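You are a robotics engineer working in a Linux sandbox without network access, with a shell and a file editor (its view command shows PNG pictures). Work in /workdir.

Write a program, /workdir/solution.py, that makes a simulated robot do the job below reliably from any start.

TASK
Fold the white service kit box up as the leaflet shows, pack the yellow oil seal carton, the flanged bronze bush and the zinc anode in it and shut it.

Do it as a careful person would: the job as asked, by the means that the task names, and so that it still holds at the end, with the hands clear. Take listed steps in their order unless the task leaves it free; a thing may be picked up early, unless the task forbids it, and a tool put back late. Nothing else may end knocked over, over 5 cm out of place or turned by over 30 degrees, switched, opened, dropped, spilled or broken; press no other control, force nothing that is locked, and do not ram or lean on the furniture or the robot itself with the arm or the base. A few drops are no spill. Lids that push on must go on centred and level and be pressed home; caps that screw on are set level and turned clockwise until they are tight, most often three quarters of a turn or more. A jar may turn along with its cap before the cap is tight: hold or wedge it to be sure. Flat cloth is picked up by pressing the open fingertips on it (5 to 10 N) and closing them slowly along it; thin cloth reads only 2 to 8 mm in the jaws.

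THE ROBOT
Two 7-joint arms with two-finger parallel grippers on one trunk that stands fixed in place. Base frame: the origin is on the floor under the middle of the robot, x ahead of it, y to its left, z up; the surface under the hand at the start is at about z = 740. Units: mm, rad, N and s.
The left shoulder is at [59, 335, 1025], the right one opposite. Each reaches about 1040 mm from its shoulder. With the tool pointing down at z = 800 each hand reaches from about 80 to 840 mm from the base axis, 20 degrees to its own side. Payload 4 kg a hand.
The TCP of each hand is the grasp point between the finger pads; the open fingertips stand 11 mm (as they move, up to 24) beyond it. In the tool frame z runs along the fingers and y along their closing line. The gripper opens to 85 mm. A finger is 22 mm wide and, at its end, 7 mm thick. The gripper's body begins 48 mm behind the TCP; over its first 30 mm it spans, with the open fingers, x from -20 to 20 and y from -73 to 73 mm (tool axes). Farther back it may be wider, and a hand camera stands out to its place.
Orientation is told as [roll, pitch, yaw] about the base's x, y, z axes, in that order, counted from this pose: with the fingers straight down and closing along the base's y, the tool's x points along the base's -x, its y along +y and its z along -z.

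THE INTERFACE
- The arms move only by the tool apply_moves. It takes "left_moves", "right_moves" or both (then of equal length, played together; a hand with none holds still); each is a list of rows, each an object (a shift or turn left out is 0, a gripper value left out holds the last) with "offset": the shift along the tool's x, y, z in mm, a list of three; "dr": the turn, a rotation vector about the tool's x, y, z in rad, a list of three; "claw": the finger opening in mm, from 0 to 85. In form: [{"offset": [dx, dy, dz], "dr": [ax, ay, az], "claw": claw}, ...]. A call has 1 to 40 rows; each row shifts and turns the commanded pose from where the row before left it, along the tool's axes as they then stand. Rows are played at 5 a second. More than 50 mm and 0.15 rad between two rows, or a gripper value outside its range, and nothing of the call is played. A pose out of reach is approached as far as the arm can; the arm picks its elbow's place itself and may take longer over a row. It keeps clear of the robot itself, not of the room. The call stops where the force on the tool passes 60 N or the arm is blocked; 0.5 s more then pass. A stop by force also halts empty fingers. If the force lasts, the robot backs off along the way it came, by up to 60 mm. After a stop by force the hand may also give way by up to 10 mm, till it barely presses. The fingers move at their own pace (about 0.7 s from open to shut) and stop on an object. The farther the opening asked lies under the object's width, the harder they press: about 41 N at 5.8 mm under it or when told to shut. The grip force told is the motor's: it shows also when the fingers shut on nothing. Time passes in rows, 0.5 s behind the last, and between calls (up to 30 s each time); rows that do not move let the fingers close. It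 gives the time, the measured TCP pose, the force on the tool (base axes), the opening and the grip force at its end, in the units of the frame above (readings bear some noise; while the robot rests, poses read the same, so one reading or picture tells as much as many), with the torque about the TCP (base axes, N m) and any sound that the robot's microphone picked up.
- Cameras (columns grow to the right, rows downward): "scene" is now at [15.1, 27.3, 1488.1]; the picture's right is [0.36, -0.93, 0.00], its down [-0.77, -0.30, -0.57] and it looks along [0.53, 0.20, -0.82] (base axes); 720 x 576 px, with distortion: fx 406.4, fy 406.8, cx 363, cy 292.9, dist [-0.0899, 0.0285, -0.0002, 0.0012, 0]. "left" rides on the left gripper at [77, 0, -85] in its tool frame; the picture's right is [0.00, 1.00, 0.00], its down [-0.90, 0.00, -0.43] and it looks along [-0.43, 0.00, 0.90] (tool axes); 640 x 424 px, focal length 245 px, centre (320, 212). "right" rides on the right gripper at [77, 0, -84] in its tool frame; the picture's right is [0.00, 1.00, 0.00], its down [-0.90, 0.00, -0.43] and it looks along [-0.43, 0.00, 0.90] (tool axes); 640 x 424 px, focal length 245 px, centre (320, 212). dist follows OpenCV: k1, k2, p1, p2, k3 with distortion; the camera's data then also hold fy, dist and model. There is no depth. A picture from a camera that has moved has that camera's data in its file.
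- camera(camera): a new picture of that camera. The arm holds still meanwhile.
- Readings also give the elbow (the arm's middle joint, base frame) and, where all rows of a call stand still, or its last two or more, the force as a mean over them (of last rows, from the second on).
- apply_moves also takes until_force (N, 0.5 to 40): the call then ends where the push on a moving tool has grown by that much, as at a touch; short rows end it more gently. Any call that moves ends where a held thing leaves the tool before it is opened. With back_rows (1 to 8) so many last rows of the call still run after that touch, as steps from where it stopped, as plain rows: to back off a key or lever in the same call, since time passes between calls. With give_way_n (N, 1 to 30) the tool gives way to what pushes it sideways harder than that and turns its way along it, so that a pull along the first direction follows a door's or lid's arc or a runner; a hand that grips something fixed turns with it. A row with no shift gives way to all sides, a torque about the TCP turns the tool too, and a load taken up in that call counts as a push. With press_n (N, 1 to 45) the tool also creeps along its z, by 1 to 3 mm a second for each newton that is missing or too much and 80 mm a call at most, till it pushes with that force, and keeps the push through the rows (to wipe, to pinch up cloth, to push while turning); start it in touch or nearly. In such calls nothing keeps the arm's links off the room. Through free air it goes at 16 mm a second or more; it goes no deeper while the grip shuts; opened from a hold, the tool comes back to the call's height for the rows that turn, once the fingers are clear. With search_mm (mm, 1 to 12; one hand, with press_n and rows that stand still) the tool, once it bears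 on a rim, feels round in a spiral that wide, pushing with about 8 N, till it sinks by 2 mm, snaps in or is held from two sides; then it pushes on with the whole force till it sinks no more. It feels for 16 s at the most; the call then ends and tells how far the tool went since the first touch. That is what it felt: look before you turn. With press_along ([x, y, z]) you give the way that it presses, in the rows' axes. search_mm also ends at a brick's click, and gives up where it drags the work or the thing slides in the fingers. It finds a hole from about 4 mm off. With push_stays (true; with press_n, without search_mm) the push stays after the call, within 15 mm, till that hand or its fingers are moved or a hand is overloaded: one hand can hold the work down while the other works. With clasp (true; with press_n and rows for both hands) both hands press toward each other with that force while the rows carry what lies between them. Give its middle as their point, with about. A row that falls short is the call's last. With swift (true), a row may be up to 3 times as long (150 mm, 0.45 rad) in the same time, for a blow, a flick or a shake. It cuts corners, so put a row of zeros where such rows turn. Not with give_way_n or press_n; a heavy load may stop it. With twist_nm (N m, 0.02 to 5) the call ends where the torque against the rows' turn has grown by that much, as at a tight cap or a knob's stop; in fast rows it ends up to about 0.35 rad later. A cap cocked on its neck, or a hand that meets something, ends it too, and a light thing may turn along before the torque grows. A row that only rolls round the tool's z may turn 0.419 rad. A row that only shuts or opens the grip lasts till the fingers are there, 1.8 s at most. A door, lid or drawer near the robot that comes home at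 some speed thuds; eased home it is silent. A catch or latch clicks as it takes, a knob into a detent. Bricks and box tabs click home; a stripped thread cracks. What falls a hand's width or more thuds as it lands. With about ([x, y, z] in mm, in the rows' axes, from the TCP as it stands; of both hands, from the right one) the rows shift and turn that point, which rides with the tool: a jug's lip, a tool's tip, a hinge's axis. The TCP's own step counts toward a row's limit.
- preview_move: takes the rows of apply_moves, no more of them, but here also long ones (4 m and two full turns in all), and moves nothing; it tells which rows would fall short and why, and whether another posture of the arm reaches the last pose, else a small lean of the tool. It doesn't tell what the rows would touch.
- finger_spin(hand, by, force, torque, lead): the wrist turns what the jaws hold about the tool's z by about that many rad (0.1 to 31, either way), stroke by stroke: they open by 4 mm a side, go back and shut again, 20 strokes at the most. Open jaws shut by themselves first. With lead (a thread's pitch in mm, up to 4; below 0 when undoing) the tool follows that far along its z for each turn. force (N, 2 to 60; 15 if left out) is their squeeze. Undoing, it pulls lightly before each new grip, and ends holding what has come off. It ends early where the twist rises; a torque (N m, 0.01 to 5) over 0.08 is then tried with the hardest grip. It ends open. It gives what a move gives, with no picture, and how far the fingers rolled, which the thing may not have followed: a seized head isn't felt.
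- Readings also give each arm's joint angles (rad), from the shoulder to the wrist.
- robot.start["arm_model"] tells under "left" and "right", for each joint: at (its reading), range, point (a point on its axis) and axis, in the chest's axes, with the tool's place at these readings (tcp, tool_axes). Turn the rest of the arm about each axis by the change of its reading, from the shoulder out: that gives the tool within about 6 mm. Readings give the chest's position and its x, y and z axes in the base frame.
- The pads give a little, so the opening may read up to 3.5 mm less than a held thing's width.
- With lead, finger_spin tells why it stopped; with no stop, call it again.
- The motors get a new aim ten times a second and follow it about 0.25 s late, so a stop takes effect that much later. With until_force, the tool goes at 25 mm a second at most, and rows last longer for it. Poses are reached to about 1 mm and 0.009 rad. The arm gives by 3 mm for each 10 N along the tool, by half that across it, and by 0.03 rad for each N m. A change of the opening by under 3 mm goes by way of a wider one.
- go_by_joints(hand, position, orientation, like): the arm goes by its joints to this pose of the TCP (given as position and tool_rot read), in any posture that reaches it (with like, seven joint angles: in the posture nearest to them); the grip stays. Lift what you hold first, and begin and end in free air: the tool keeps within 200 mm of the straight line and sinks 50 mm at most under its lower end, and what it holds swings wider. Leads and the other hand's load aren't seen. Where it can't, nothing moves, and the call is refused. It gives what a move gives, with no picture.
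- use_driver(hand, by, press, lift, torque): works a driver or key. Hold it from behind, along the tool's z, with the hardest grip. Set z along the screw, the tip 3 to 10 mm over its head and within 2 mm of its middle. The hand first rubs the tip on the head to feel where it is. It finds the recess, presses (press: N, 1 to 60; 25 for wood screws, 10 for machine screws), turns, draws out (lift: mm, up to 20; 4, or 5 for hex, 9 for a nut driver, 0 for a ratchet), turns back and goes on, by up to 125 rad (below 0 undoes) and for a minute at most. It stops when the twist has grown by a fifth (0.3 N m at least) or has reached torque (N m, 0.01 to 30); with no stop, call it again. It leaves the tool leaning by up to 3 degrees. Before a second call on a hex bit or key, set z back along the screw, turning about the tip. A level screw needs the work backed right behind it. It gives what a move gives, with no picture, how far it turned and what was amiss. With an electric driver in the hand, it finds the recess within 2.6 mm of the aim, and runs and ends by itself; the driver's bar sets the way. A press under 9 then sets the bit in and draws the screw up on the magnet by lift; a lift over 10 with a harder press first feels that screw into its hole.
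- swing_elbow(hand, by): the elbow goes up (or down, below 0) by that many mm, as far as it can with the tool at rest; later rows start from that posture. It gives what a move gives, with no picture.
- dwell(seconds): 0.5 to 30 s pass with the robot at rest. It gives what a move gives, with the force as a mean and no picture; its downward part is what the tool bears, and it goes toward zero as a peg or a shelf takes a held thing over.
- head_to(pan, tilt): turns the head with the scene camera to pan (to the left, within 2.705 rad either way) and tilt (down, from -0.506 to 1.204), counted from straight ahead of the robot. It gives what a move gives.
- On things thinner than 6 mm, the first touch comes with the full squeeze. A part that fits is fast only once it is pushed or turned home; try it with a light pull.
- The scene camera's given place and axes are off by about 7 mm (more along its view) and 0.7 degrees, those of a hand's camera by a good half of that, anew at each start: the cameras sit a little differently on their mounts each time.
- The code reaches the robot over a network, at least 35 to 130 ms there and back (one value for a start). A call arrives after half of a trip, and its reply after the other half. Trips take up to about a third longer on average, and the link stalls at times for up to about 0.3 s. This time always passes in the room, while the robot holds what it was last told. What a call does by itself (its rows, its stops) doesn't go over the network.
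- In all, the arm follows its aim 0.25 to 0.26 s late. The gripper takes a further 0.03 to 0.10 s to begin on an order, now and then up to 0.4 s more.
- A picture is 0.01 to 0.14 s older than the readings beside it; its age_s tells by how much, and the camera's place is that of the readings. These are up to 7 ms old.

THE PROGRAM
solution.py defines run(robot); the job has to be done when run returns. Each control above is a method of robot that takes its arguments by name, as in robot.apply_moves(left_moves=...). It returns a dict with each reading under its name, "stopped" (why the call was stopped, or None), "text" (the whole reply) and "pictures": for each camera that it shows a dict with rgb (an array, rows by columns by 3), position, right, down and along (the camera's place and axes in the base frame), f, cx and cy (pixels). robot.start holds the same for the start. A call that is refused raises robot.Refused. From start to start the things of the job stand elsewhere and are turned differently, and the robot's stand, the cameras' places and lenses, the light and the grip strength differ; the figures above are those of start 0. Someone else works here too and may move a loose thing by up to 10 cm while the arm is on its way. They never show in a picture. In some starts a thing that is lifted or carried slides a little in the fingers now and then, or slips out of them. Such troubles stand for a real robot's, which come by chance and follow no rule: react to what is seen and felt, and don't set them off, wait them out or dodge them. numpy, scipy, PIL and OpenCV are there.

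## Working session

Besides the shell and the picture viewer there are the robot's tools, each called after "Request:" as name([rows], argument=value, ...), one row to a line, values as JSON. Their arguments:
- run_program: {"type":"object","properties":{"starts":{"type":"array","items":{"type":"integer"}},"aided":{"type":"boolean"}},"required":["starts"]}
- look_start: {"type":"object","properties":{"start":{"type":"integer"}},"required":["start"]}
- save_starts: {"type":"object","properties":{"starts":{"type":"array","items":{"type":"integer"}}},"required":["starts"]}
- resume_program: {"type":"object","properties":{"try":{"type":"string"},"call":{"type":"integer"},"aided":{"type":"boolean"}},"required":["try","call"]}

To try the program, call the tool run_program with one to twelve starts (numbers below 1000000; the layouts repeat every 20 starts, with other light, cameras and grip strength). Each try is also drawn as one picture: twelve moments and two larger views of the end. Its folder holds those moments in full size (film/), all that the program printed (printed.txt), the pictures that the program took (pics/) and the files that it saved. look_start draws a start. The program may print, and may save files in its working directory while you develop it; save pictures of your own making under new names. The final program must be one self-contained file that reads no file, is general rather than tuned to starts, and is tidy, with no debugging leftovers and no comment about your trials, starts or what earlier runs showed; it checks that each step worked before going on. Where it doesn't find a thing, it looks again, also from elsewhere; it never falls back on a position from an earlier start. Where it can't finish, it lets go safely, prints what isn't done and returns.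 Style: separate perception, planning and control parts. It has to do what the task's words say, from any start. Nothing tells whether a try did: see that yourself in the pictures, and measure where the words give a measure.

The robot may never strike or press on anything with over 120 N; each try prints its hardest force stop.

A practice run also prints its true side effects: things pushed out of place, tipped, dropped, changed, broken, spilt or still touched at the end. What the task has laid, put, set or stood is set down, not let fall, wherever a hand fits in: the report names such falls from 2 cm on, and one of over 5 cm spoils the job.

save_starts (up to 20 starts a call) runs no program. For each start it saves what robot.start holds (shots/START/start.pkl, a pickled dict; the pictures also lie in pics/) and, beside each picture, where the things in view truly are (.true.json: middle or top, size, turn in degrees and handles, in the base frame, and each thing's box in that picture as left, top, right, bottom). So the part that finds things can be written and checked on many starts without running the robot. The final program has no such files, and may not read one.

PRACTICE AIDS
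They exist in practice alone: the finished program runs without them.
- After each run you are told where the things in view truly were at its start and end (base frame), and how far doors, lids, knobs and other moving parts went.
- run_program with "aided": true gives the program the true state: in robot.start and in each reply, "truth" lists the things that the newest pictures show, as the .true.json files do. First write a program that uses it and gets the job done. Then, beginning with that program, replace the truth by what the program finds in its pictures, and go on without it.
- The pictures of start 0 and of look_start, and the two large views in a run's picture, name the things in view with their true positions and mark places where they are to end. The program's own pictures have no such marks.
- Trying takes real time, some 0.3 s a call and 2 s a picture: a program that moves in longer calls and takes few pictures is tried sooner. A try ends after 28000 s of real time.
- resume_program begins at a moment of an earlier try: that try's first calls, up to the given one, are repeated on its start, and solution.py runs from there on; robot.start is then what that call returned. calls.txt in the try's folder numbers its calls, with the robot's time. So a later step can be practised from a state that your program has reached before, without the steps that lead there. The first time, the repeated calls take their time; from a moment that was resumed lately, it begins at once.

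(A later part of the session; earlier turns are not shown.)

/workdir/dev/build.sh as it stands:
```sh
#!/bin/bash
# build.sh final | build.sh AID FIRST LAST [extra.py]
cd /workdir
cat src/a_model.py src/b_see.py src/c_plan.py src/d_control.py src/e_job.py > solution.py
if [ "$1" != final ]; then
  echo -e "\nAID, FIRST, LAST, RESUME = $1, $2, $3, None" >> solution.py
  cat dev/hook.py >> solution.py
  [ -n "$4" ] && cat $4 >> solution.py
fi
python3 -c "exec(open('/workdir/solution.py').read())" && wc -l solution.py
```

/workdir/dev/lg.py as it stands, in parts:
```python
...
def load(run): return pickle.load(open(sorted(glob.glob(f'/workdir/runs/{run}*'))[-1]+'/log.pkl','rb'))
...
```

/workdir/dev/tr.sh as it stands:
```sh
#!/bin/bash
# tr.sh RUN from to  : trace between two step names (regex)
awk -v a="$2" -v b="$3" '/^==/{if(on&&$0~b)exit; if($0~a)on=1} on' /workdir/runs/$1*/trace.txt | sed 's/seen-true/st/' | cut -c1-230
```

```bash
cd /workdir; cat src/e_job.py
```

```text
# ======================================================================================
# The job
# ======================================================================================

TRIES = 4
HEAD_POSES = ((0.2, 1.0), (0.45, 0.95), (-0.1, 0.95))
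CREASE_SECONDS = 6.0
EMPTY_GRIP = 8.0
FRONT = ("front wall", "wall top", "inner wall")
ROCKING = ("floor", "back wall")
TOP = ("back wall", "lid", "flap")


@dataclass(frozen=True)
class Step:
    """A piece of the job, the place that it needs and the creases to measure before another try."""
    name: str
    stage: Stage
    creases: tuple
    action: Callable


class Job:
    def __init__(self, robot):
        self.arms = Arms(robot)
        self.mounts = {camera: np.zeros(6) for camera in MOUNT_DOUBT}
        self.box = Box(BENCH_MIDDLE, FLAT)
        self.bench = self.holding = None
        self.carrying = False
        self.best_places, self.parts = {}, {}

    # ---- Looking ----

    def view(self, camera):
        return View(camera, self.arms.picture(camera), self.mounts[camera], self.arms.limbs(but=camera))

    def adopt(self, box):
        self.box, self.arms.place = box, box.place

    def angle(self, crease):
        return self.box.shape[crease]

    def in_box_frame(self, pose):
        return pose.moved(BASE, self.arms.place)

    def overview(self, head_pose):
        self.step_aside()
        self.arms.turn_head(*head_pose)
        return self.view("scene")

    def search_bench(self):
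        """Looks for the box all over the bench, with the head turned another way if it has to."""
        for head_pose in HEAD_POSES:
            view = self.overview(head_pose)
            score, place = search_box(view, replace(self.box, place=BENCH_MIDDLE), 350, np.arange(-180, 180, 4))
            if score > 0.15:
                self.adopt(fit_box([view], replace(self.box, place=place), {})[0])
                return view
        raise Setback("the box is not to be seen")

    def find(self, *creases):
        """Finds the box again and measures these creases; returns whether it is seen well."""
        views = [self.view(camera) for camera in self.mounts]
        guesses = [self.box, self.box.rocked()] if set(ROCKING) <= set(creases) else [self.box]
        box, agreeing = max((locate(views, guess, creases) for guess in guesses), key=lambda found: found[1])
        if agreeing > 40:
            self.adopt(box)
        return agreeing > 40

    def look(self, expected=None):
        """Makes sure that the box is still in its place, and measures the creases that are `expected`."""
        place = self.box.place
        self.box = self.box.folded(expected or {})
        if not self.find(*(expected or ())) or not self.box.place.near(place, 20, 10):
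            raise Setback("the box is no longer where it was")

    def require(self, crease, least):
        if self.angle(crease) < least:
            raise Setback(f"the {crease} stands at only {self.angle(crease):.0f} degrees")

    def find_part(self, part):
        """Looks for a part on the bench, the tray and the box: with the head, then with the hand."""
        def seen_in(view, least, around, reach):
            outside = search_part(view, part, around, reach)
            inside = search_part(view, part, self.box.place, 100, on_card=True)
            score, place = max(outside, inside, key=lambda found: found[0])
            if score > least:
                self.parts[part.name] = place
            return score > least

        if seen_in(self.overview(HEAD_POSES[0]), 0.15, BENCH_MIDDLE, 450):
            return
        for x, y in ((350, -250), (600, -250), (600, 0), (350, 0), (350, 250), (520, 250)):
            self.arms.move(right=self.in_box_frame(PACKER.at((x, y, 220), 85)))
            if seen_in(self.view("right"), 0.35, Place(x, y + 60), 200):
                return
        raise Setback(f"the {part.name} is not to be seen")

    # ---- Moving about and holding the box ----

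    def lift_hands(self, z):
        self.let_go()
        poses = {hand: self.arms.pose(hand) for hand in HANDS}
        low = {hand: pose.raised_to(z) for hand, pose in poses.items() if pose.tip[2] < z - 5}
        if low:
            self.arms.move(**low)

    def step_aside(self):
        """Takes both arms out of the scene camera's view, into a posture that leaves the wrists room to turn."""
        self.lift_hands(220)
        for hand in HANDS:
            self.arms.swing(hand, self.in_box_frame(aside(hand)), ASIDE_JOINTS[hand])

    def travel(self, **poses):
        """Over the box to above these poses; a hand that has far to spin does so beside the box."""
        clear = clear_height(self.box)
        self.lift_hands(clear)
        spins = {hand: lean_and_spin(hand, pose.axes @ DOWN)[2] for hand, pose in poses.items()}
        now = {hand: lean_and_spin(hand, self.arms.pose(hand).axes @ DOWN)[2] for hand in poses}
        if any(abs(spins[hand] - now[hand]) > 110 for hand in poses):
            self.arms.move(**{hand: [parked(hand, spin[hand]).raised_to(clear) for spin in (now, spins)] for hand in poses})
        self.arms.move(**{hand: pose.raised_to(clear) for hand, pose in poses.items()})

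    def pin(self, hold, worker):
        """Pins the box with one hand and brings the other above its work."""
        if self.holding and (self.holding.hand, self.holding.spot) == (hold.hand, hold.spot):
            self.arms.move(**{OTHER[hold.hand]: worker})
            return
        self.travel(**{hold.hand: hold.pose, OTHER[hold.hand]: worker})
        self.look()
        self.bear_down(hold)

    def bear_down(self, hold):
        self.arms.move(**{hold.hand: hold.pose.shifted(8 * Z)})
        self.holding = hold
        self.arms.press(hold.hand, hold.pose, hold.push)
        if self.arms.pose(hold.hand).tip[2] > hold.pose.tip[2] + 8:
            raise Setback("something is under the hand that holds the box")
        if hold.spot[0] > FLOOR_U and self.angle("back wall") > self.angle("floor"):
            self.box = self.box.rocked()
        self.look()

    def let_go(self, z=CLEAR_Z):
        if self.holding:
            hand, self.holding = self.holding.hand, None
            self.arms.move(**{hand: self.arms.ease_off(hand, z)})

    def set_down(self):
        """Lowers what the right hand carries until it touches, and opens the fingers."""
        arms = self.arms
        pose = arms.pose("right")
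        arms.move(4, until_force=4, right=pose.shifted((3 - pose.tip[2]) * Z))
        pose = arms.pose("right")
        pose = pose.opened(pose.opening + 10)
        self.carrying = False
        arms.move(right=[pose] * 3 + [pose.raised_to(HOVER_Z)])

    def withdraw(self):
        """Lets go of everything and takes both hands up and away from the box."""
        arms = self.arms
        if self.carrying and arms.opening("right") > EMPTY_GRIP:
            self.set_down()
        poses = {hand: arms.pose(hand) for hand in HANDS}
        poses = {hand: pose.opened(pose.opening + 16) if pose.opening > 1.5 else pose for hand, pose in poses.items()}
        self.holding, self.carrying = None, False
        with suppress(Setback):
            arms.move(20, **{hand: [pose] * 3 + [pose.raised_to(220)] for hand, pose in poses.items()})
        for hand in HANDS:
            arms.swing(hand, self.in_box_frame(aside(hand)), ASIDE_JOINTS[hand])
        arms.move(**{hand: self.in_box_frame(overlooking(hand)) for hand in HANDS})

    # ---- Getting the box to a good place ----

    def survey(self):
        """Measures the blank's place, how each camera sits on its mount, the room and the parts."""
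        views = [self.search_bench()]
        for poses, hands in zip(survey_poses(self.box.place), (HANDS, ["left"], ["right"])):
            self.arms.move(**{hand: self.in_box_frame(pose) for hand, pose in poses.items()})
            views += [self.view(hand) for hand in hands]
        box, agreeing = fit_box(views, self.box, {}, tuple(self.mounts), (20, 12, 6, 4, 3, 3))
        if agreeing < 450:
            for mount in self.mounts.values():
                mount[:] = 0
            raise Setback("the pictures of the blank do not agree")
        self.adopt(box)
        self.bench = Bench(views[0], box.place)
        self.parts = {part.name: search_part(views[0], part, BENCH_MIDDLE, 450)[1] for part in PARTS}

    def slide(self, clasp, places):
        """Clasps the box between both closed hands and takes it through these places."""
        def move(step, *stages):
            arms.move(step, **{hand: [clasp.pose(hand, *grip).moved(place, arms.place) for place, *grip in stages]
                               for hand in HANDS})

        arms, clear = self.arms, clear_height(self.box)
        self.lift_hands(clear)
        move(40, (places[0], 7, 0, clear))
        self.look()
        here = self.box.place
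        move(40, (here, 7, 0, clasp.middle[2] + 16))
        move(5, (here, 7), (here, 7))
        for hand in HANDS:
            if (tip := arms.pose(hand).tip)[2] > clasp.middle[2] + 2.2:
                self.bench.mark(here.world(tip))
                raise Setback("a hand has come down on something beside the box")
        move(4, (here, -2), (here, 0, 7), (here, 0, 7))
        move(20, *((place, 0, 7) for place in places[1:]))
        move(8, (places[-1], 4))
        move(40, (places[-1], 4, 0, clear))
        self.adopt(replace(self.box, place=places[-1]))
        self.look()

    def seat(self, stage):
        """Slides the box to where there is room for the next steps and both arms reach it."""
        if stage not in self.best_places:
            self.best_places[stage] = stage.best_place(self.bench)
        best = self.best_places[stage]
        for _ in range(TRIES):
            if stage.loss(self.bench, self.box.place, best) < 18 or self.box.place.near(best, 5, 2):
                return
            self.slide(*next_stroke(self.bench, self.box, best))
        raise Setback("the box does not come to a place with room")

    # ---- Folding ----

    def wedge(self, hand, pose, direction):
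        """Slides the fingertips along the bench up to an edge of the card, and then presses on it."""
        beside, touching = (pose.shifted(gap * direction).pushing(-BENCH_PUSH * Z) for gap in (-7, 2))
        self.arms.move(5, **{hand: [beside, beside, touching, touching, pose]})

    def lift_edge(self, fold):
        """Wedges the fingertips against the flat panel's edge and carries it up by friction."""
        arms, hand = self.arms, fold.hand
        arms.move(**{hand: [fold.outside(10, CLEAR_Z), fold.outside(9, 12)]})
        self.wedge(hand, fold.on_edge(0), -fold.out)
        missing = fold.edge_push + arms.push(hand) @ fold.out
        path, away = fold.lift(np.clip(missing / arms.stiffness(hand, fold.out), -3, 4))
        arms.move(6, **{hand: path})
        arms.move(20, **{hand: away})
        self.look({fold.panel: 38})

    def fold(self, fold):
        arms, hand = self.arms, fold.hand
        if self.angle(fold.panel) >= fold.rest[0]:
            return
        self.pin(fold.hold, fold.outside(10, CLEAR_Z))
        for _ in range(TRIES):
            if self.angle(fold.panel) < 24:
                self.lift_edge(fold)
        self.require(fold.panel, 24)
        top = fold.overbend + (3 if self.angle(fold.panel) > 0.85 * fold.rest[1] else 0)
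        bend = fold.bend(self.angle(fold.panel), top)
        arms.move(25, **{hand: [bend[0].raised_to(CLEAR_Z), bend[0]]})
        arms.move(10, **{hand: bend})
        arms.wait(CREASE_SECONDS)
        arms.move(20, **{hand: fold.let_go(top)})
        self.look({**dict.fromkeys(carried_by(fold.panel), -16), fold.panel: fold.rest[1]})
        self.require(fold.panel, fold.rest[0])

    def fold_ears(self, hand):
        arms, side = self.arms, f"{hand} side"
        ears = {end: f"{hand} {end} ear" for end in ("back", "front")}
        for end, ear in ears.items():
            if self.angle(ear) < 78:
                down, bend, back = ear_paths(hand, end, min(0, self.angle(ear)))
                self.pin(side_fold(hand).hold, down[0])
                arms.move(30, **{hand: down})
                arms.move(12, **{hand: bend})
                self.box = self.box.folded({ear: 89})
                arms.move(30, **{hand: back})
        down, nudge, back = side_nudge(hand)
        self.pin(side_fold(hand).hold, down[0])
        arms.move(**{hand: down})
        arms.move(8, **{hand: nudge})
        arms.move(**{hand: back})
        self.look({side: 88, **dict.fromkeys(ears.values(), 89)})
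        for crease in (side, *ears.values()):
            self.require(crease, 74 if crease == side else 78)

    def lift_front(self):
        """Lifts the front's strip by its edge, so that it rests high enough to get under its end."""
        arms = self.arms
        beside = front_edge(0).shifted(-8 * V)
        self.pin(FRONT_LIFT_HOLD, beside.raised_to(CLEAR_Z))
        arms.move(right=beside.raised_to(10))
        self.wedge("right", front_edge(0), V)
        missing = 13 - arms.push("right") @ V
        extra = np.clip(missing / arms.stiffness("right", V), -3, 4)
        arms.move(7, right=[front_edge(angle, extra) for angle in np.arange(0, 46, 5)])
        clear = front_edge(45).shifted(-14 * V)
        arms.move(25, right=[clear, clear.raised_to(CLEAR_Z)])
        self.let_go(25)
        arms.move(left=FRONT_ROLL_HOLD.pose.raised_to(25))
        self.look({"front wall": 15})
        self.require("front wall", 9)
        self.bear_down(FRONT_ROLL_HOLD)

    def curl_front(self):
        """Stands the strip up between the fingers and creases the top of the front wall with them."""
        arms = self.arms
        entry, scoop = front_scoop(*map(self.angle, FRONT))
        bend, release = front_curl()
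        self.pin(FRONT_ROLL_HOLD, entry.raised_to(100))
        arms.move(20, right=entry)
        arms.move(9, right=scoop + bend)
        arms.wait(4)
        arms.move(15, right=release)
        self.box = self.box.folded({"inner wall": 4})
        self.look({"front wall": 32, "wall top": 44})
        self.require("wall top", 52 - self.angle("front wall"))

    def roll_front(self):
        """Rolls the strip over the ears and down into the box."""
        arms = self.arms
        rise, swing = front_roll_in()
        arms.move(right=[rise[0].raised_to(100), rise[0]])
        arms.move(7, right=rise)
        if arms.push("right")[2] < -20:
            raise Setback("the inner wall sticks on the ears")
        arms.move(7, right=swing)

    def squeeze_front(self):
        """Works the inner wall's tabs across the floor to their slots."""
        arms = self.arms
        for _ in range(TRIES):
            arms.move(7, right=front_squeeze())
            if arms.opening("right") < 12.5:
                break
        else:
            raise Setback("the inner wall does not swing home")
        arms.move(4, right=[FRONT_PINCH.pushing(-25 * Z)] * 3)
        opened = ROLLER.at(FRONT_PINCH.tip, 30)
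        arms.move(8, right=[FRONT_PINCH] + [opened] * 4)
        arms.move(right=[opened.raised_to(CLEAR_Z), FRONT_LOOKOUT])
        self.box = self.box.folded({name: 89 for name in FLAT if "side" in name or "ear" in name})
        self.look(dict.fromkeys(FRONT, 90))
        if not is_rolled(self.box):
            raise Setback("the inner wall has sprung out again")

    def press_tabs_home(self):
        """Presses on the wall's top until both tabs have clicked or it has sunk to the rim."""
        arms = self.arms
        for v in (-20, -55, 15):
            ridge = on_ridge(ROLLER, v)
            self.pin(FRONT_ROLL_HOLD, ridge.raised_to(CLEAR_Z))
            arms.press("right", ridge, -32 * Z)
            sunk = arms.pose("right").tip[2] < RIM_Z
            arms.move(right=arms.ease_off("right", CLEAR_Z))
            if arms.clicks >= 2 or sunk:
                return
        raise Setback("the tabs do not go into their slots")

    def lock_front(self):
        arms = self.arms
        if is_rolled(self.box):
            self.pin(FRONT_ROLL_HOLD, front_squeeze()[0].raised_to(CLEAR_Z))
        else:
            arms.clicks = 0
            if sum(map(self.angle, FRONT)) < 9:
                self.lift_front()
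            self.curl_front()
            self.roll_front()
        self.squeeze_front()
        self.press_tabs_home()
        arms.move(right=FRONT_LOOKOUT)
        self.look(dict.fromkeys(FRONT, 90))
        if not is_rolled(self.box):
            raise Setback("the front wall is not locked")
        self.box = self.box.folded(dict.fromkeys(FRONT, 90))

    def fold_back_wall(self):
        """Folds the tray up against the back wall, which lies pinned to the bench with the lid.
        The box then stays on its back, so that the wings and the flap can be folded on the bench."""
        arms = self.arms
        if sum(map(self.angle, ROCKING)) >= 35:
            return
        self.pin(BACK_WALL_HOLD, tray_push(0, gap=12))
        fold, ease, away = tray_paths(self.angle("floor"))
        arms.move(right=tray_push(self.angle("floor"), gap=12))
        arms.move(10, right=fold)
        arms.wait(4)
        arms.move(15, right=ease)
        arms.move(right=away)
        self.look({"floor": 44})
        self.require("floor", 35)

    def stand_on_floor(self):
        """Takes the standing flap between the fingers and rocks the box forward onto its floor."""
        arms, top = self.arms, self.angle("floor") + 2
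        if self.angle("floor") < 8:
            return
        self.pin(FLAP_HOLD, flap_grip(0, 45, 7, 60))
        arms.move(25, left=[flap_grip(0, 45, 7), flap_grip(0, 30, 3), flap_grip(0, 15)] + [flap_grip(0)] * 4)
        self.let_go()
        arms.move(right=LID_LOOKOUTS["right"].opened(0))
        arms.move(12, left=[flap_grip(wall) for wall in np.linspace(0, top, 8)])
        arms.move(25, left=[flap_grip(top, 45)] * 4 + [flap_grip(top, 45, back_off=50)])
        self.box = self.box.rocked()
        arms.move(**LID_LOOKOUTS)
        self.look({name: self.angle(name) for name in ROCKING})
        self.require("back wall", 25)

    # ---- Packing ----

    def hover_over(self, part):
        """Brings the open right hand over a part until the part is seen to lie under it."""
        others = [self.parts[other.name].world(solid) for other in PARTS if other is not part for solid in other.solids]
        obstacles = np.vstack([Rim.placed(self.box, RIM.points, RIM.owners), *others])

        def grasp():
            return self.in_box_frame(grasp_pose(part, self.parts[part.name], obstacles))

        for _ in range(TRIES):
            known = self.parts[part.name]
            hover = grasp().opened(part.grip + 20).raised_to(HOVER_Z)
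            self.arms.move(left=LID_LOOKOUTS["left"])
            self.arms.move(right=[hover.raised_to(min(180, self.arms.pose("right").tip[2])), hover])
            score, place = search_part(self.view("right"), part, known, 130, on_card=lies_inside(known, self.box))
            if score < 0.3:
                self.find_part(part)
                continue
            self.parts[part.name] = place
            if place.distance(known) < 15:
                return grasp()
        raise Setback(f"the {part.name} does not stay in one place")

    def check_grip(self, part):
        if not EMPTY_GRIP < self.arms.opening("right") < part.grip + 12:
            raise Setback(f"the {part.name} is not between the fingers")

    def pack(self, part):
        arms = self.arms
        if is_stowed(part, self.parts[part.name], self.box):
            return
        grasp = self.hover_over(part)
        arms.move(right=[grasp.opened(part.grip + 20).raised_to(z) for z in (HOVER_Z, 34)])
        if arms.move(5, until_force=5, right=grasp.opened(part.grip + 20)) and arms.pose("right").tip[2] > GRASP_Z + 9:
            raise Setback(f"a finger met something beside the {part.name}")
        arms.move(right=grasp)
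        self.check_grip(part)
        self.carrying = True
        arms.move(right=carry_path(part, grasp))
        self.find()
        self.check_grip(part)
        arms.move(right=[PACKER.at((*part.spot, z), part.grip, claw=0) for z in (CLEAR_Z, 34)])
        self.check_grip(part)
        self.set_down()
        self.look_inside(part)
        if not is_stowed(part, self.parts[part.name], self.box):
            raise Setback(f"the {part.name} is not in its place in the box")

    def look_inside(self, *parts):
        """Looks for these parts in the box, and elsewhere for those that are not there."""
        self.arms.move(left=LID_LOOKOUTS["left"], right=OVER_THE_BOX)
        view = self.view("right")
        for part in parts:
            score, self.parts[part.name] = search_part(view, part, self.box.place, 100, on_card=True)
            if score < 0.25:
                self.find_part(part)

    def check_contents(self):
        self.look_inside(*PARTS)
        for part in PARTS:
            self.pack(part)

    # ---- Shutting ----

    def bring_lid_over(self):
        """The left hand swings the lid over the box; the right one holds the box until the lid has passed upright."""
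        arms, angles = self.arms, (self.angle("back wall"), self.angle("lid"))
        first = lid_swing(angles, angles)[0]
        behind = first.shifted(-18 * on_lid(*angles, 0)[1])
        arms.move(left=behind.raised_to(215))
        if sum(angles) < 115:
            ridge = on_ridge(RIDGE_STANCE, -70)
            arms.move(right=ridge.raised_to(CLEAR_Z))
            arms.move(left=behind, right=ridge.shifted(8 * Z))
            arms.press("right", ridge, -18 * Z)
            arms.move(15, left=lid_swing(angles, (90, angles[1])) + lid_swing((90, angles[1]), (90, 35)))
            arms.move(right=[arms.ease_off("right", CLEAR_Z)] + ROUND_THE_BOX)
            angles = (90, 35)
        else:
            arms.move(left=behind, right=ROUND_THE_BOX[-1])
        arms.move(15, left=lid_swing(angles, (90, 65)))
        self.box = self.box.folded({"back wall": 90, "lid": 65})
        self.look()

    def tuck_flap(self):
        """The right hand backs the box while the left one draws the flap in and lowers the lid."""
        arms, block = self.arms, back_block()
        arms.move(right=[block.shifted(22 * U).raised_to(CLEAR_Z), block.shifted(17 * U)])
        arms.move(8, right=block)
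        arms.move(left=[lid_push(90, 65, 15, 46)] * 3)
        left, right = lid_tuck()
        arms.move(8, left=left, right=right)
        arms.move(2.5, until_force=10, left=lid_home())
        if arms.pose("left").tip[2] > RIM_Z + 3:
            raise Setback("the lid does not go down")
        arms.wait(CREASE_SECONDS)
        arms.move(15, left=arms.pose("left").opened(46).raised_to(85), right=block.shifted(25 * U))
        arms.move(right=block.shifted(30 * U).raised_to(100))

    def shut(self):
        arms = self.arms
        arms.move(**LID_LOOKOUTS)
        self.look({name: self.angle(name) for name in TOP})
        self.bring_lid_over()
        self.tuck_flap()
        arms.move(**LID_LOOKOUTS)
        arms.wait(5)
        self.box = self.box.folded({"flap": 88})
        self.look({"back wall": 88, "lid": 92})
        self.require("lid", 174 - self.angle("back wall"))

    # ---- The whole ----

    def steps(self):
        def folding(name, stage, fold, *creases):
            return Step(name, stage, (*creases, fold.panel), partial(self.fold, fold))

        return [Step("find the blank", None, (), self.survey),
                *(folding(f"fold up the {hand} side", WALL_STAGE, side_fold(hand)) for hand in ("right", "left")),
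                *(Step(f"fold in the {hand} ears", WALL_STAGE, (f"{hand} side", f"{hand} back ear", f"{hand} front ear"),
                       partial(self.fold_ears, hand)) for hand in HANDS),
                Step("roll the front wall over and lock it", WALL_STAGE, FRONT, self.lock_front),
                Step("fold up the back wall", LID_STAGE, ROCKING, self.fold_back_wall),
                *(folding(f"fold in the {hand} wing", LID_STAGE, wing_fold(hand), *ROCKING) for hand in ("right", "left")),
                folding("fold in the flap", LID_STAGE, FLAP_FOLD, *ROCKING),
                Step("stand the box on its floor", LID_STAGE, ROCKING, self.stand_on_floor),
                *(Step(f"pack the {part.name}", PACK_STAGE, (), partial(self.pack, part)) for part in PARTS),
                Step("check the contents", PACK_STAGE, (), self.check_contents),
                Step("shut the box", PACK_STAGE, TOP, self.shut)]

    def attempt(self, step):
        """Does a step; after a setback it lets go, takes a fresh look and goes on from what it sees."""
        for attempt in range(1, TRIES + 1):
            try:
                if attempt > 1:
                    self.withdraw()
                    if step.stage and not self.find(*step.creases):
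                        self.search_bench()
                        self.find(*step.creases)
                if step.stage:
                    self.seat(step.stage)
                step.action()
                return True
            except (Setback, self.arms.robot.Refused) as trouble:
                print(f"Try {attempt} to {step.name}: {trouble}.")
        return False

    def run(self):
        steps = self.steps()
        while steps and self.attempt(steps[0]):
            steps.pop(0)
        if steps:
            with suppress(Setback, self.arms.robot.Refused):
                self.withdraw()
            print("Not done: " + "; ".join(step.name for step in steps) + ".")
        else:
            print("The box is folded, packed and shut.")


def run(robot):
    Job(robot).run()
```

```bash
cd /workdir; cat runs/066_start410/printed.txt; tail -60 runs/066_start410/calls.txt | cut -c1-200; dev/build.sh False 0 11
```

```text
Try 1 to fold up the back wall: a pose is out of reach.
Try 2 to fold up the back wall: a pose is out of reach.
Try 3 to fold up the back wall: a pose is out of reach.
Try 4 to fold up the back wall: a pose is out of reach.
Not done: fold up the back wall; fold in the right wing; fold in the left wing; fold in the flap; stand the box on its floor; pack the oil seal carton; pack the bronze bush; pack the zinc anode; check the contents; shut the box.
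255 445.9 s apply_moves
256 446.0 s camera
257 446.3 s camera
258 446.5 s camera
259 449.2 s apply_moves
260 449.3 s camera
261 449.5 s camera
262 449.7 s camera
263 452.3 s apply_moves
264 453.7 s apply_moves
265 454.5 s apply_moves
266 454.6 s camera
267 454.8 s camera
268 455.0 s camera
269 457.1 s apply_moves
270 463.8 s apply_moves
271 464.6 s apply_moves
272 465.4 s apply_moves
273 466.1 s apply_moves
274 466.9 s apply_moves
275 470.4 s apply_moves
276 473.1 s go_by_joints
277 478.1 s go_by_joints
278 481.9 s apply_moves
279 482.0 s camera
280 482.3 s camera
281 482.4 s camera
282 493.6 s apply_moves
283 493.8 s camera
284 494.1 s camera
285 494.3 s camera
286 496.6 s apply_moves
287 498.2 s apply_moves
288 499.9 s apply_moves
289 501.1 s apply_moves
290 502.1 s apply_moves
291 504.1 s apply_moves
292 504.1 s camera
293 504.4 s camera
294 504.6 s camera
295 508.1 s apply_moves
296 508.2 s camera
297 508.5 s camera
298 508.7 s camera
299 511.4 s apply_moves
300 513.0 s apply_moves
301 513.8 s apply_moves
302 513.9 s camera
303 514.2 s camera
304 514.4 s camera
305 516.7 s apply_moves
306 520.5 s apply_moves
307 521.3 s apply_moves
308 522.1 s apply_moves
309 522.9 s apply_moves
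310 523.7 s apply_moves
311 527.1 s apply_moves
312 529.9 s go_by_joints
313 534.0 s go_by_joints
314 537.0 s apply_moves
2023 solution.py
```

Request:
run_program(starts=[410], aided=true)

```text
start 410: the program ran to its end; ended at 595 s after 344 calls; force stops 0; side effects: none; picture: runs/067_start410/film.png
truly, at the start (base frame, mm): white service kit box middle [437.0, 299.0, 741.0], turned -111.0 degrees; yellow oil seal carton middle [698.0, -22.0, 753.0], turned -97.0 degrees; white service kit box inside top [439.0, 298.0, 743.0], turned -111.0 degrees; flanged bronze bush middle [617.0, -12.0, 755.0], turned -97.0 degrees; zinc anode middle [537.0, -2.0, 753.0], turned -97.0 degrees; blue picking tray middle [617.0, -12.0, 745.0], turned -97.0 degrees; white service kit box right back ear middle [473.0, 154.0, 741.0], turned to 0.0 degrees (shut 90.0, open 0.0); white service kit box right lid wing middle [555.0, 133.0, 741.0], turned to 0.0 degrees (shut 90.0, open 0.0); white service kit box left side middle [482.0, 414.0, 741.0], turned to 0.0 degrees (shut 90.0, open 0.0); white service kit box left back ear middle [561.0, 383.0, 741.0], turned to 0.0 degrees (shut 90.0, open 0.0); white service kit box right side middle [393.0, 184.0, 741.0], turned to 0.0 degrees (shut 90.0, open 0.0); white service kit box left front ear middle [399.0, 445.0, 741.0], turned to -0.0 degrees (shut 90.0, open 0.0); white service kit box back wall middle [518.0, 268.0, 741.0], turned to -0.0 degrees (shut 90.0, open 0.0); white service kit box front wall middle [357.0, 330.0, 741.0], turned to -0.0 degrees (shut 90.0, open 0.0); white service kit box left lid wing middle [636.0, 344.0, 741.0], turned to 0.0 degrees (shut 90.0, open 0.0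); orange towel middle [680.0, -241.0, 761.0]
truly, at the end (base frame, mm): white service kit box middle [397.0, 228.0, 741.0], turned -90.0 degrees; yellow oil seal carton middle [698.0, -22.0, 753.0], turned -97.0 degrees; white service kit box inside top [399.0, 228.0, 743.0], turned -90.0 degrees; zinc anode middle [537.0, -2.0, 753.0], turned -97.0 degrees; white service kit box right lid wing middle [528.0, 134.0, 824.0], turned to 98.6 degrees (shut 90.0, open 0.0); white service kit box left lid wing middle [527.0, 324.0, 824.0], turned to 97.0 degrees (shut 90.0, open 0.0); white service kit box right side middle [398.0, 127.0, 763.0], turned to 91.8 degrees (shut 90.0, open 0.0); white service kit box right back ear middle [459.0, 152.0, 762.0], turned to 87.8 degrees (shut 90.0, open 0.0); white service kit box left back ear middle [458.0, 305.0, 762.0], turned to 88.7 degrees (shut 90.0, open 0.0); white service kit box left side middle [397.0, 329.0, 763.0], turned to 91.8 degrees (shut 90.0, open 0.0); blue picking tray middle [617.0, -12.0, 745.0], turned -97.0 degrees; white service kit box lid flap middle [575.0, 229.0, 868.0], turned to 61.7 degrees (shut 90.0, open 0.0); white service kit box lid middle [536.0, 229.0, 811.0], turned to -0.0 degrees (shut 90.0, open 0.0); white service kit box back wall middle [477.0, 228.0, 756.0], turned to 42.9 degrees (shut 90.0, open 0.0); white service kit box wall top middle [336.0, 228.0, 785.0], turned to 89.7 degrees (shut 90.0, open 0.0); white service kit box inner wall middle [340.0, 228.0, 763.0], turned to 89.3 degrees (shut 90.0, open 0.0)
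truly, parts that move: white service kit box right back ear turns from 90 (shut) to 0 (open) degrees: 0 at the start, -53.7 to 157.6 on the way, 87.8 at the end; white service kit box right lid wing turns from 90 (shut) to 0 (open) degrees: 0 at the start, 0 to 167.3 on the way, 98.6 at the end; white service kit box left side turns from 90 (shut) to 0 (open) degrees: 0 at the start, -0.1 to 155.8 on the way, 91.8 at the end; white service kit box left back ear turns from 90 (shut) to 0 (open) degrees: 0 at the start, -62.7 to 159.5 on the way, 88.7 at the end; white service kit box right side turns from 90 (shut) to 0 (open) degrees: 0 at the start, 0 to 153.2 on the way, 91.8 at the end; white service kit box left front ear turns from 90 (shut) to 0 (open) degrees: -0 at the start, -62.7 to 157.9 on the way, 89.6 at the end; white service kit box back wall turns from 90 (shut) to 0 (open) degrees: -0 at the start, -0.1 to 86.1 on the way, 42.9 at the end; white service kit box front wall turns from 90 (shut) to 0 (open) degrees: -0 at the start, -0 to 90.6 on the way, 89.3 at the end
Try 1 to fold up the back wall: a pose is out of reach.
The box is folded, packed and shut.
344 calls BW=43 lid=-0 flap=62
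```

```bash
cd /workdir; dev/tr.sh 067 "fold up the back wall" "fold in the right wing"; python3 - <<'E'
import pickle,re
L=pickle.load(open('runs/067_start410/log.pkl','rb'))
for e in L:
    if 'short' in e.get('text',''):
        print(e['n'], e['where'], [l for l in e['text'].split('\n') if 'short' in l or 'joint' in l or 'elbow' in l])
E
```

```text
== fold up the back wall
187 342s travel:1473 |l [82 9 70] e[-1 -1 -2] P[0 1 1] w0 |r [-88 -15 72] e[0 1 0] P[-1 0 0] w0 
   st 220 [-1.   0.4  0.1]   
191 345s bear_down:1485 |l [84 9 19] e[1 -1 1] P[0 1 0] w0 
192 347s bear_down:1487 |l [83 10 8] e[4 0 16] P[1 0 -32] w0 
193 348s bear_down:1487 |l [83 10 8] e[8 0 18] P[-4 -1 -34] w0 
   st 157 [-0.9  0.2  0.1]   
197 350s fold_back_wall:1730 |r [-89 -16 26] e[0 -1 1] P[0 0 -1] w0 
198 361s fold_back_wall:1731 |r [44 -15 132] e[-25 2 7] P[2 -3 -10] w0 right hand out of reach, approached as far as the arm can: row 34 (row 34: the arm would meet the other arm; s BW=75 floor=75
199 362s fold_back_wall:1731 |r [44 -15 132] e[-25 2 7] P[2 -2 -9] w0 right hand out of reach, approached as far as the arm can: row 1 (row 1: the arm would meet the other arm; sho 
200 362s fold_back_wall:1731 |r [44 -15 132] e[-25 2 7] P[2 -3 -10] w0 right hand out of reach, approached as far as the arm can: row 1 (row 1: the arm would meet the other arm; sho 
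201 363s fold_back_wall:1731 |r [44 -15 132] e[-25 2 7] P[2 -2 -9] w0 right hand out of reach, approached as far as the arm can: row 1 (row 1: the arm would meet the other arm; sho 
202 364s fold_back_wall:1731 |r [44 -15 132] e[-25 2 7] P[1 -2 -8] w0 right hand out of reach, approached as far as the arm can: row 1 (row 1: the arm would meet the other arm; sho 
!! Try 1 to fold up the back wall: a pose is out of reach.
203 368s withdraw:1518 |l [83 11 220] e[0 1 0] P[0 1 0] w0 |r [45 -14 219] e[0 1 -1] P[0 0 0] w0 BW=34 floor=0 box(409,228,1)
204 370s withdraw:1520 |l [-16 250 287] e[-112 235 72] P[0 1 0] w0 |r [44 -14 219] e[0 1 0] P[0 0 1] w0 
205 375s withdraw:1520 |l [-15 250 287] e[1 0 0] P[1 0 0] w0 |r [-18 -540 287] e[-62 -525 68] P[0 0 0] w0 
206 378s withdraw:1521 |l [174 140 199] e[0 1 -1] P[0 0 0] w85 |r [-28 -320 200] e[-1 1 0] P[-1 0 0] w85 
   st 683 [-1.   0.4  0.5]  floor=-0/0 BW=33/34 
   st 683 [-1.   0.4  0.5]  floor=-0/0 BW=33/34 
== fold up the back wall
210 388s travel:1473 |l [83 10 136] e[0 0 0] P[0 0 0] w0 |r [-90 -14 136] e[-1 1 0] P[0 0 0] w0 
   st 323 [-0.9  0.3  0.5]   
214 391s bear_down:1485 |l [83 11 18] e[0 1 0] P[0 0 -1] w0 floor=17
215 392s bear_down:1487 |l [84 9 8] e[5 -1 16] P[2 -2 -32] w0 floor=33 box(410,227,2)
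216 393s bear_down:1487 |l [84 9 8] e[9 -2 19] P[-4 -1 -35] w0 
   st 255 [-2.   1.4 -0.6]   
220 396s fold_back_wall:1730 |r [-55 -15 98] e[-3 0 -1] P[0 0 0] w0 
221 402s fold_back_wall:1731 |r [71 -16 131] e[1 1 7] P[1 -2 -8] w0 BW=86 floor=86
222 406s fold_back_wall:1732 |l [84 10 8] e[9 -2 19] P[-4 -2 -35] w0 |r [71 -16 131] e[1 1 7] P[1 -2 -9] w0 
223 409s fold_back_wall:1733 |r [-2 -16 120] e[0 0 3] P[2 1 -4] w0 BW=54 floor=54
224 412s fold_back_wall:1734 |r [41 -214 158] e[1 1 -2] P[0 1 0] w0 BW=42 floor=42
   st 341 [-1.4  1.8 -0.6]  floor=42/42 
198 ['fold_back_wall:1731'] ['left_joint angles: [0.023, 1.089, -0.086, 1.19, -0.122, 1.464, -0.086]', 'left_elbow: [431.6, 326.4, 1221.4]', 'right_joint angles: [0.658, 1.311, -1.566, 0.719, 1.395, 1.751, -1.388]', 'right_elbow: [388.9, -91.6, 1139.0]', 'right hand out of reach, approached as far as the arm can: row 34 (row 34: the arm would meet the other arm; short by 6.0 mm and 0.0 rad)', "right joints allow a turn about the tool's z of: [0.0, -2.618]"]
199 ['fold_back_wall:1731'] ['left_joint angles: [0.023, 1.089, -0.086, 1.19, -0.122, 1.464, -0.086]', 'left_elbow: [431.6, 326.4, 1221.4]', 'right_joint angles: [0.658, 1.311, -1.566, 0.719, 1.395, 1.751, -1.388]', 'right_elbow: [388.9, -91.6, 1139.0]', 'right hand out of reach, approached as far as the arm can: row 1 (row 1: the arm would meet the other arm; short by 6.0 mm and 0.0 rad)', "right joints allow a turn about the tool's z of: [0.0, -2.618]"]
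200 ['fold_back_wall:1731'] ['left_joint angles: [0.023, 1.089, -0.086, 1.19, -0.122, 1.464, -0.086]', 'left_elbow: [431.6, 326.4, 1221.4]', 'right_joint angles: [0.658, 1.311, -1.566, 0.719, 1.395, 1.751, -1.388]', 'right_elbow: [388.9, -91.6, 1139.0]', 'right hand out of reach, approached as far as the arm can: row 1 (row 1: the arm would meet the other arm; short by 7.0 mm and 0.0 rad)', "right joints allow a turn about the tool's z of: [0.0, -2.618]"]
201 ['fold_back_wall:1731'] ['left_joint angles: [0.023, 1.089, -0.086, 1.19, -0.122, 1.464, -0.086]', 'left_elbow: [431.6, 326.4, 1221.4]', 'right_joint angles: [0.658, 1.311, -1.566, 0.719, 1.395, 1.751, -1.388]', 'right_elbow: [388.9, -91.6, 1139.0]', 'right hand out of reach, approached as far as the arm can: row 1 (row 1: the arm would meet the other arm; short by 7.0 mm and 0.0 rad)', "right joints allow a turn about the tool's z of: [0.0, -2.618]"]
202 ['fold_back_wall:1731'] ['left_joint angles: [0.023, 1.089, -0.086, 1.19, -0.122, 1.464, -0.086]', 'left_elbow: [431.6, 326.4, 1221.4]', 'right_joint angles: [0.658, 1.311, -1.566, 0.719, 1.395, 1.751, -1.388]', 'right_elbow: [388.9, -91.6, 1139.0]', 'right hand out of reach, approached as far as the arm can: row 1 (row 1: the arm would meet the other arm; short by 6.0 mm and 0.0 rad)', "right joints allow a turn about the tool's z of: [0.0, -2.618]"]
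```

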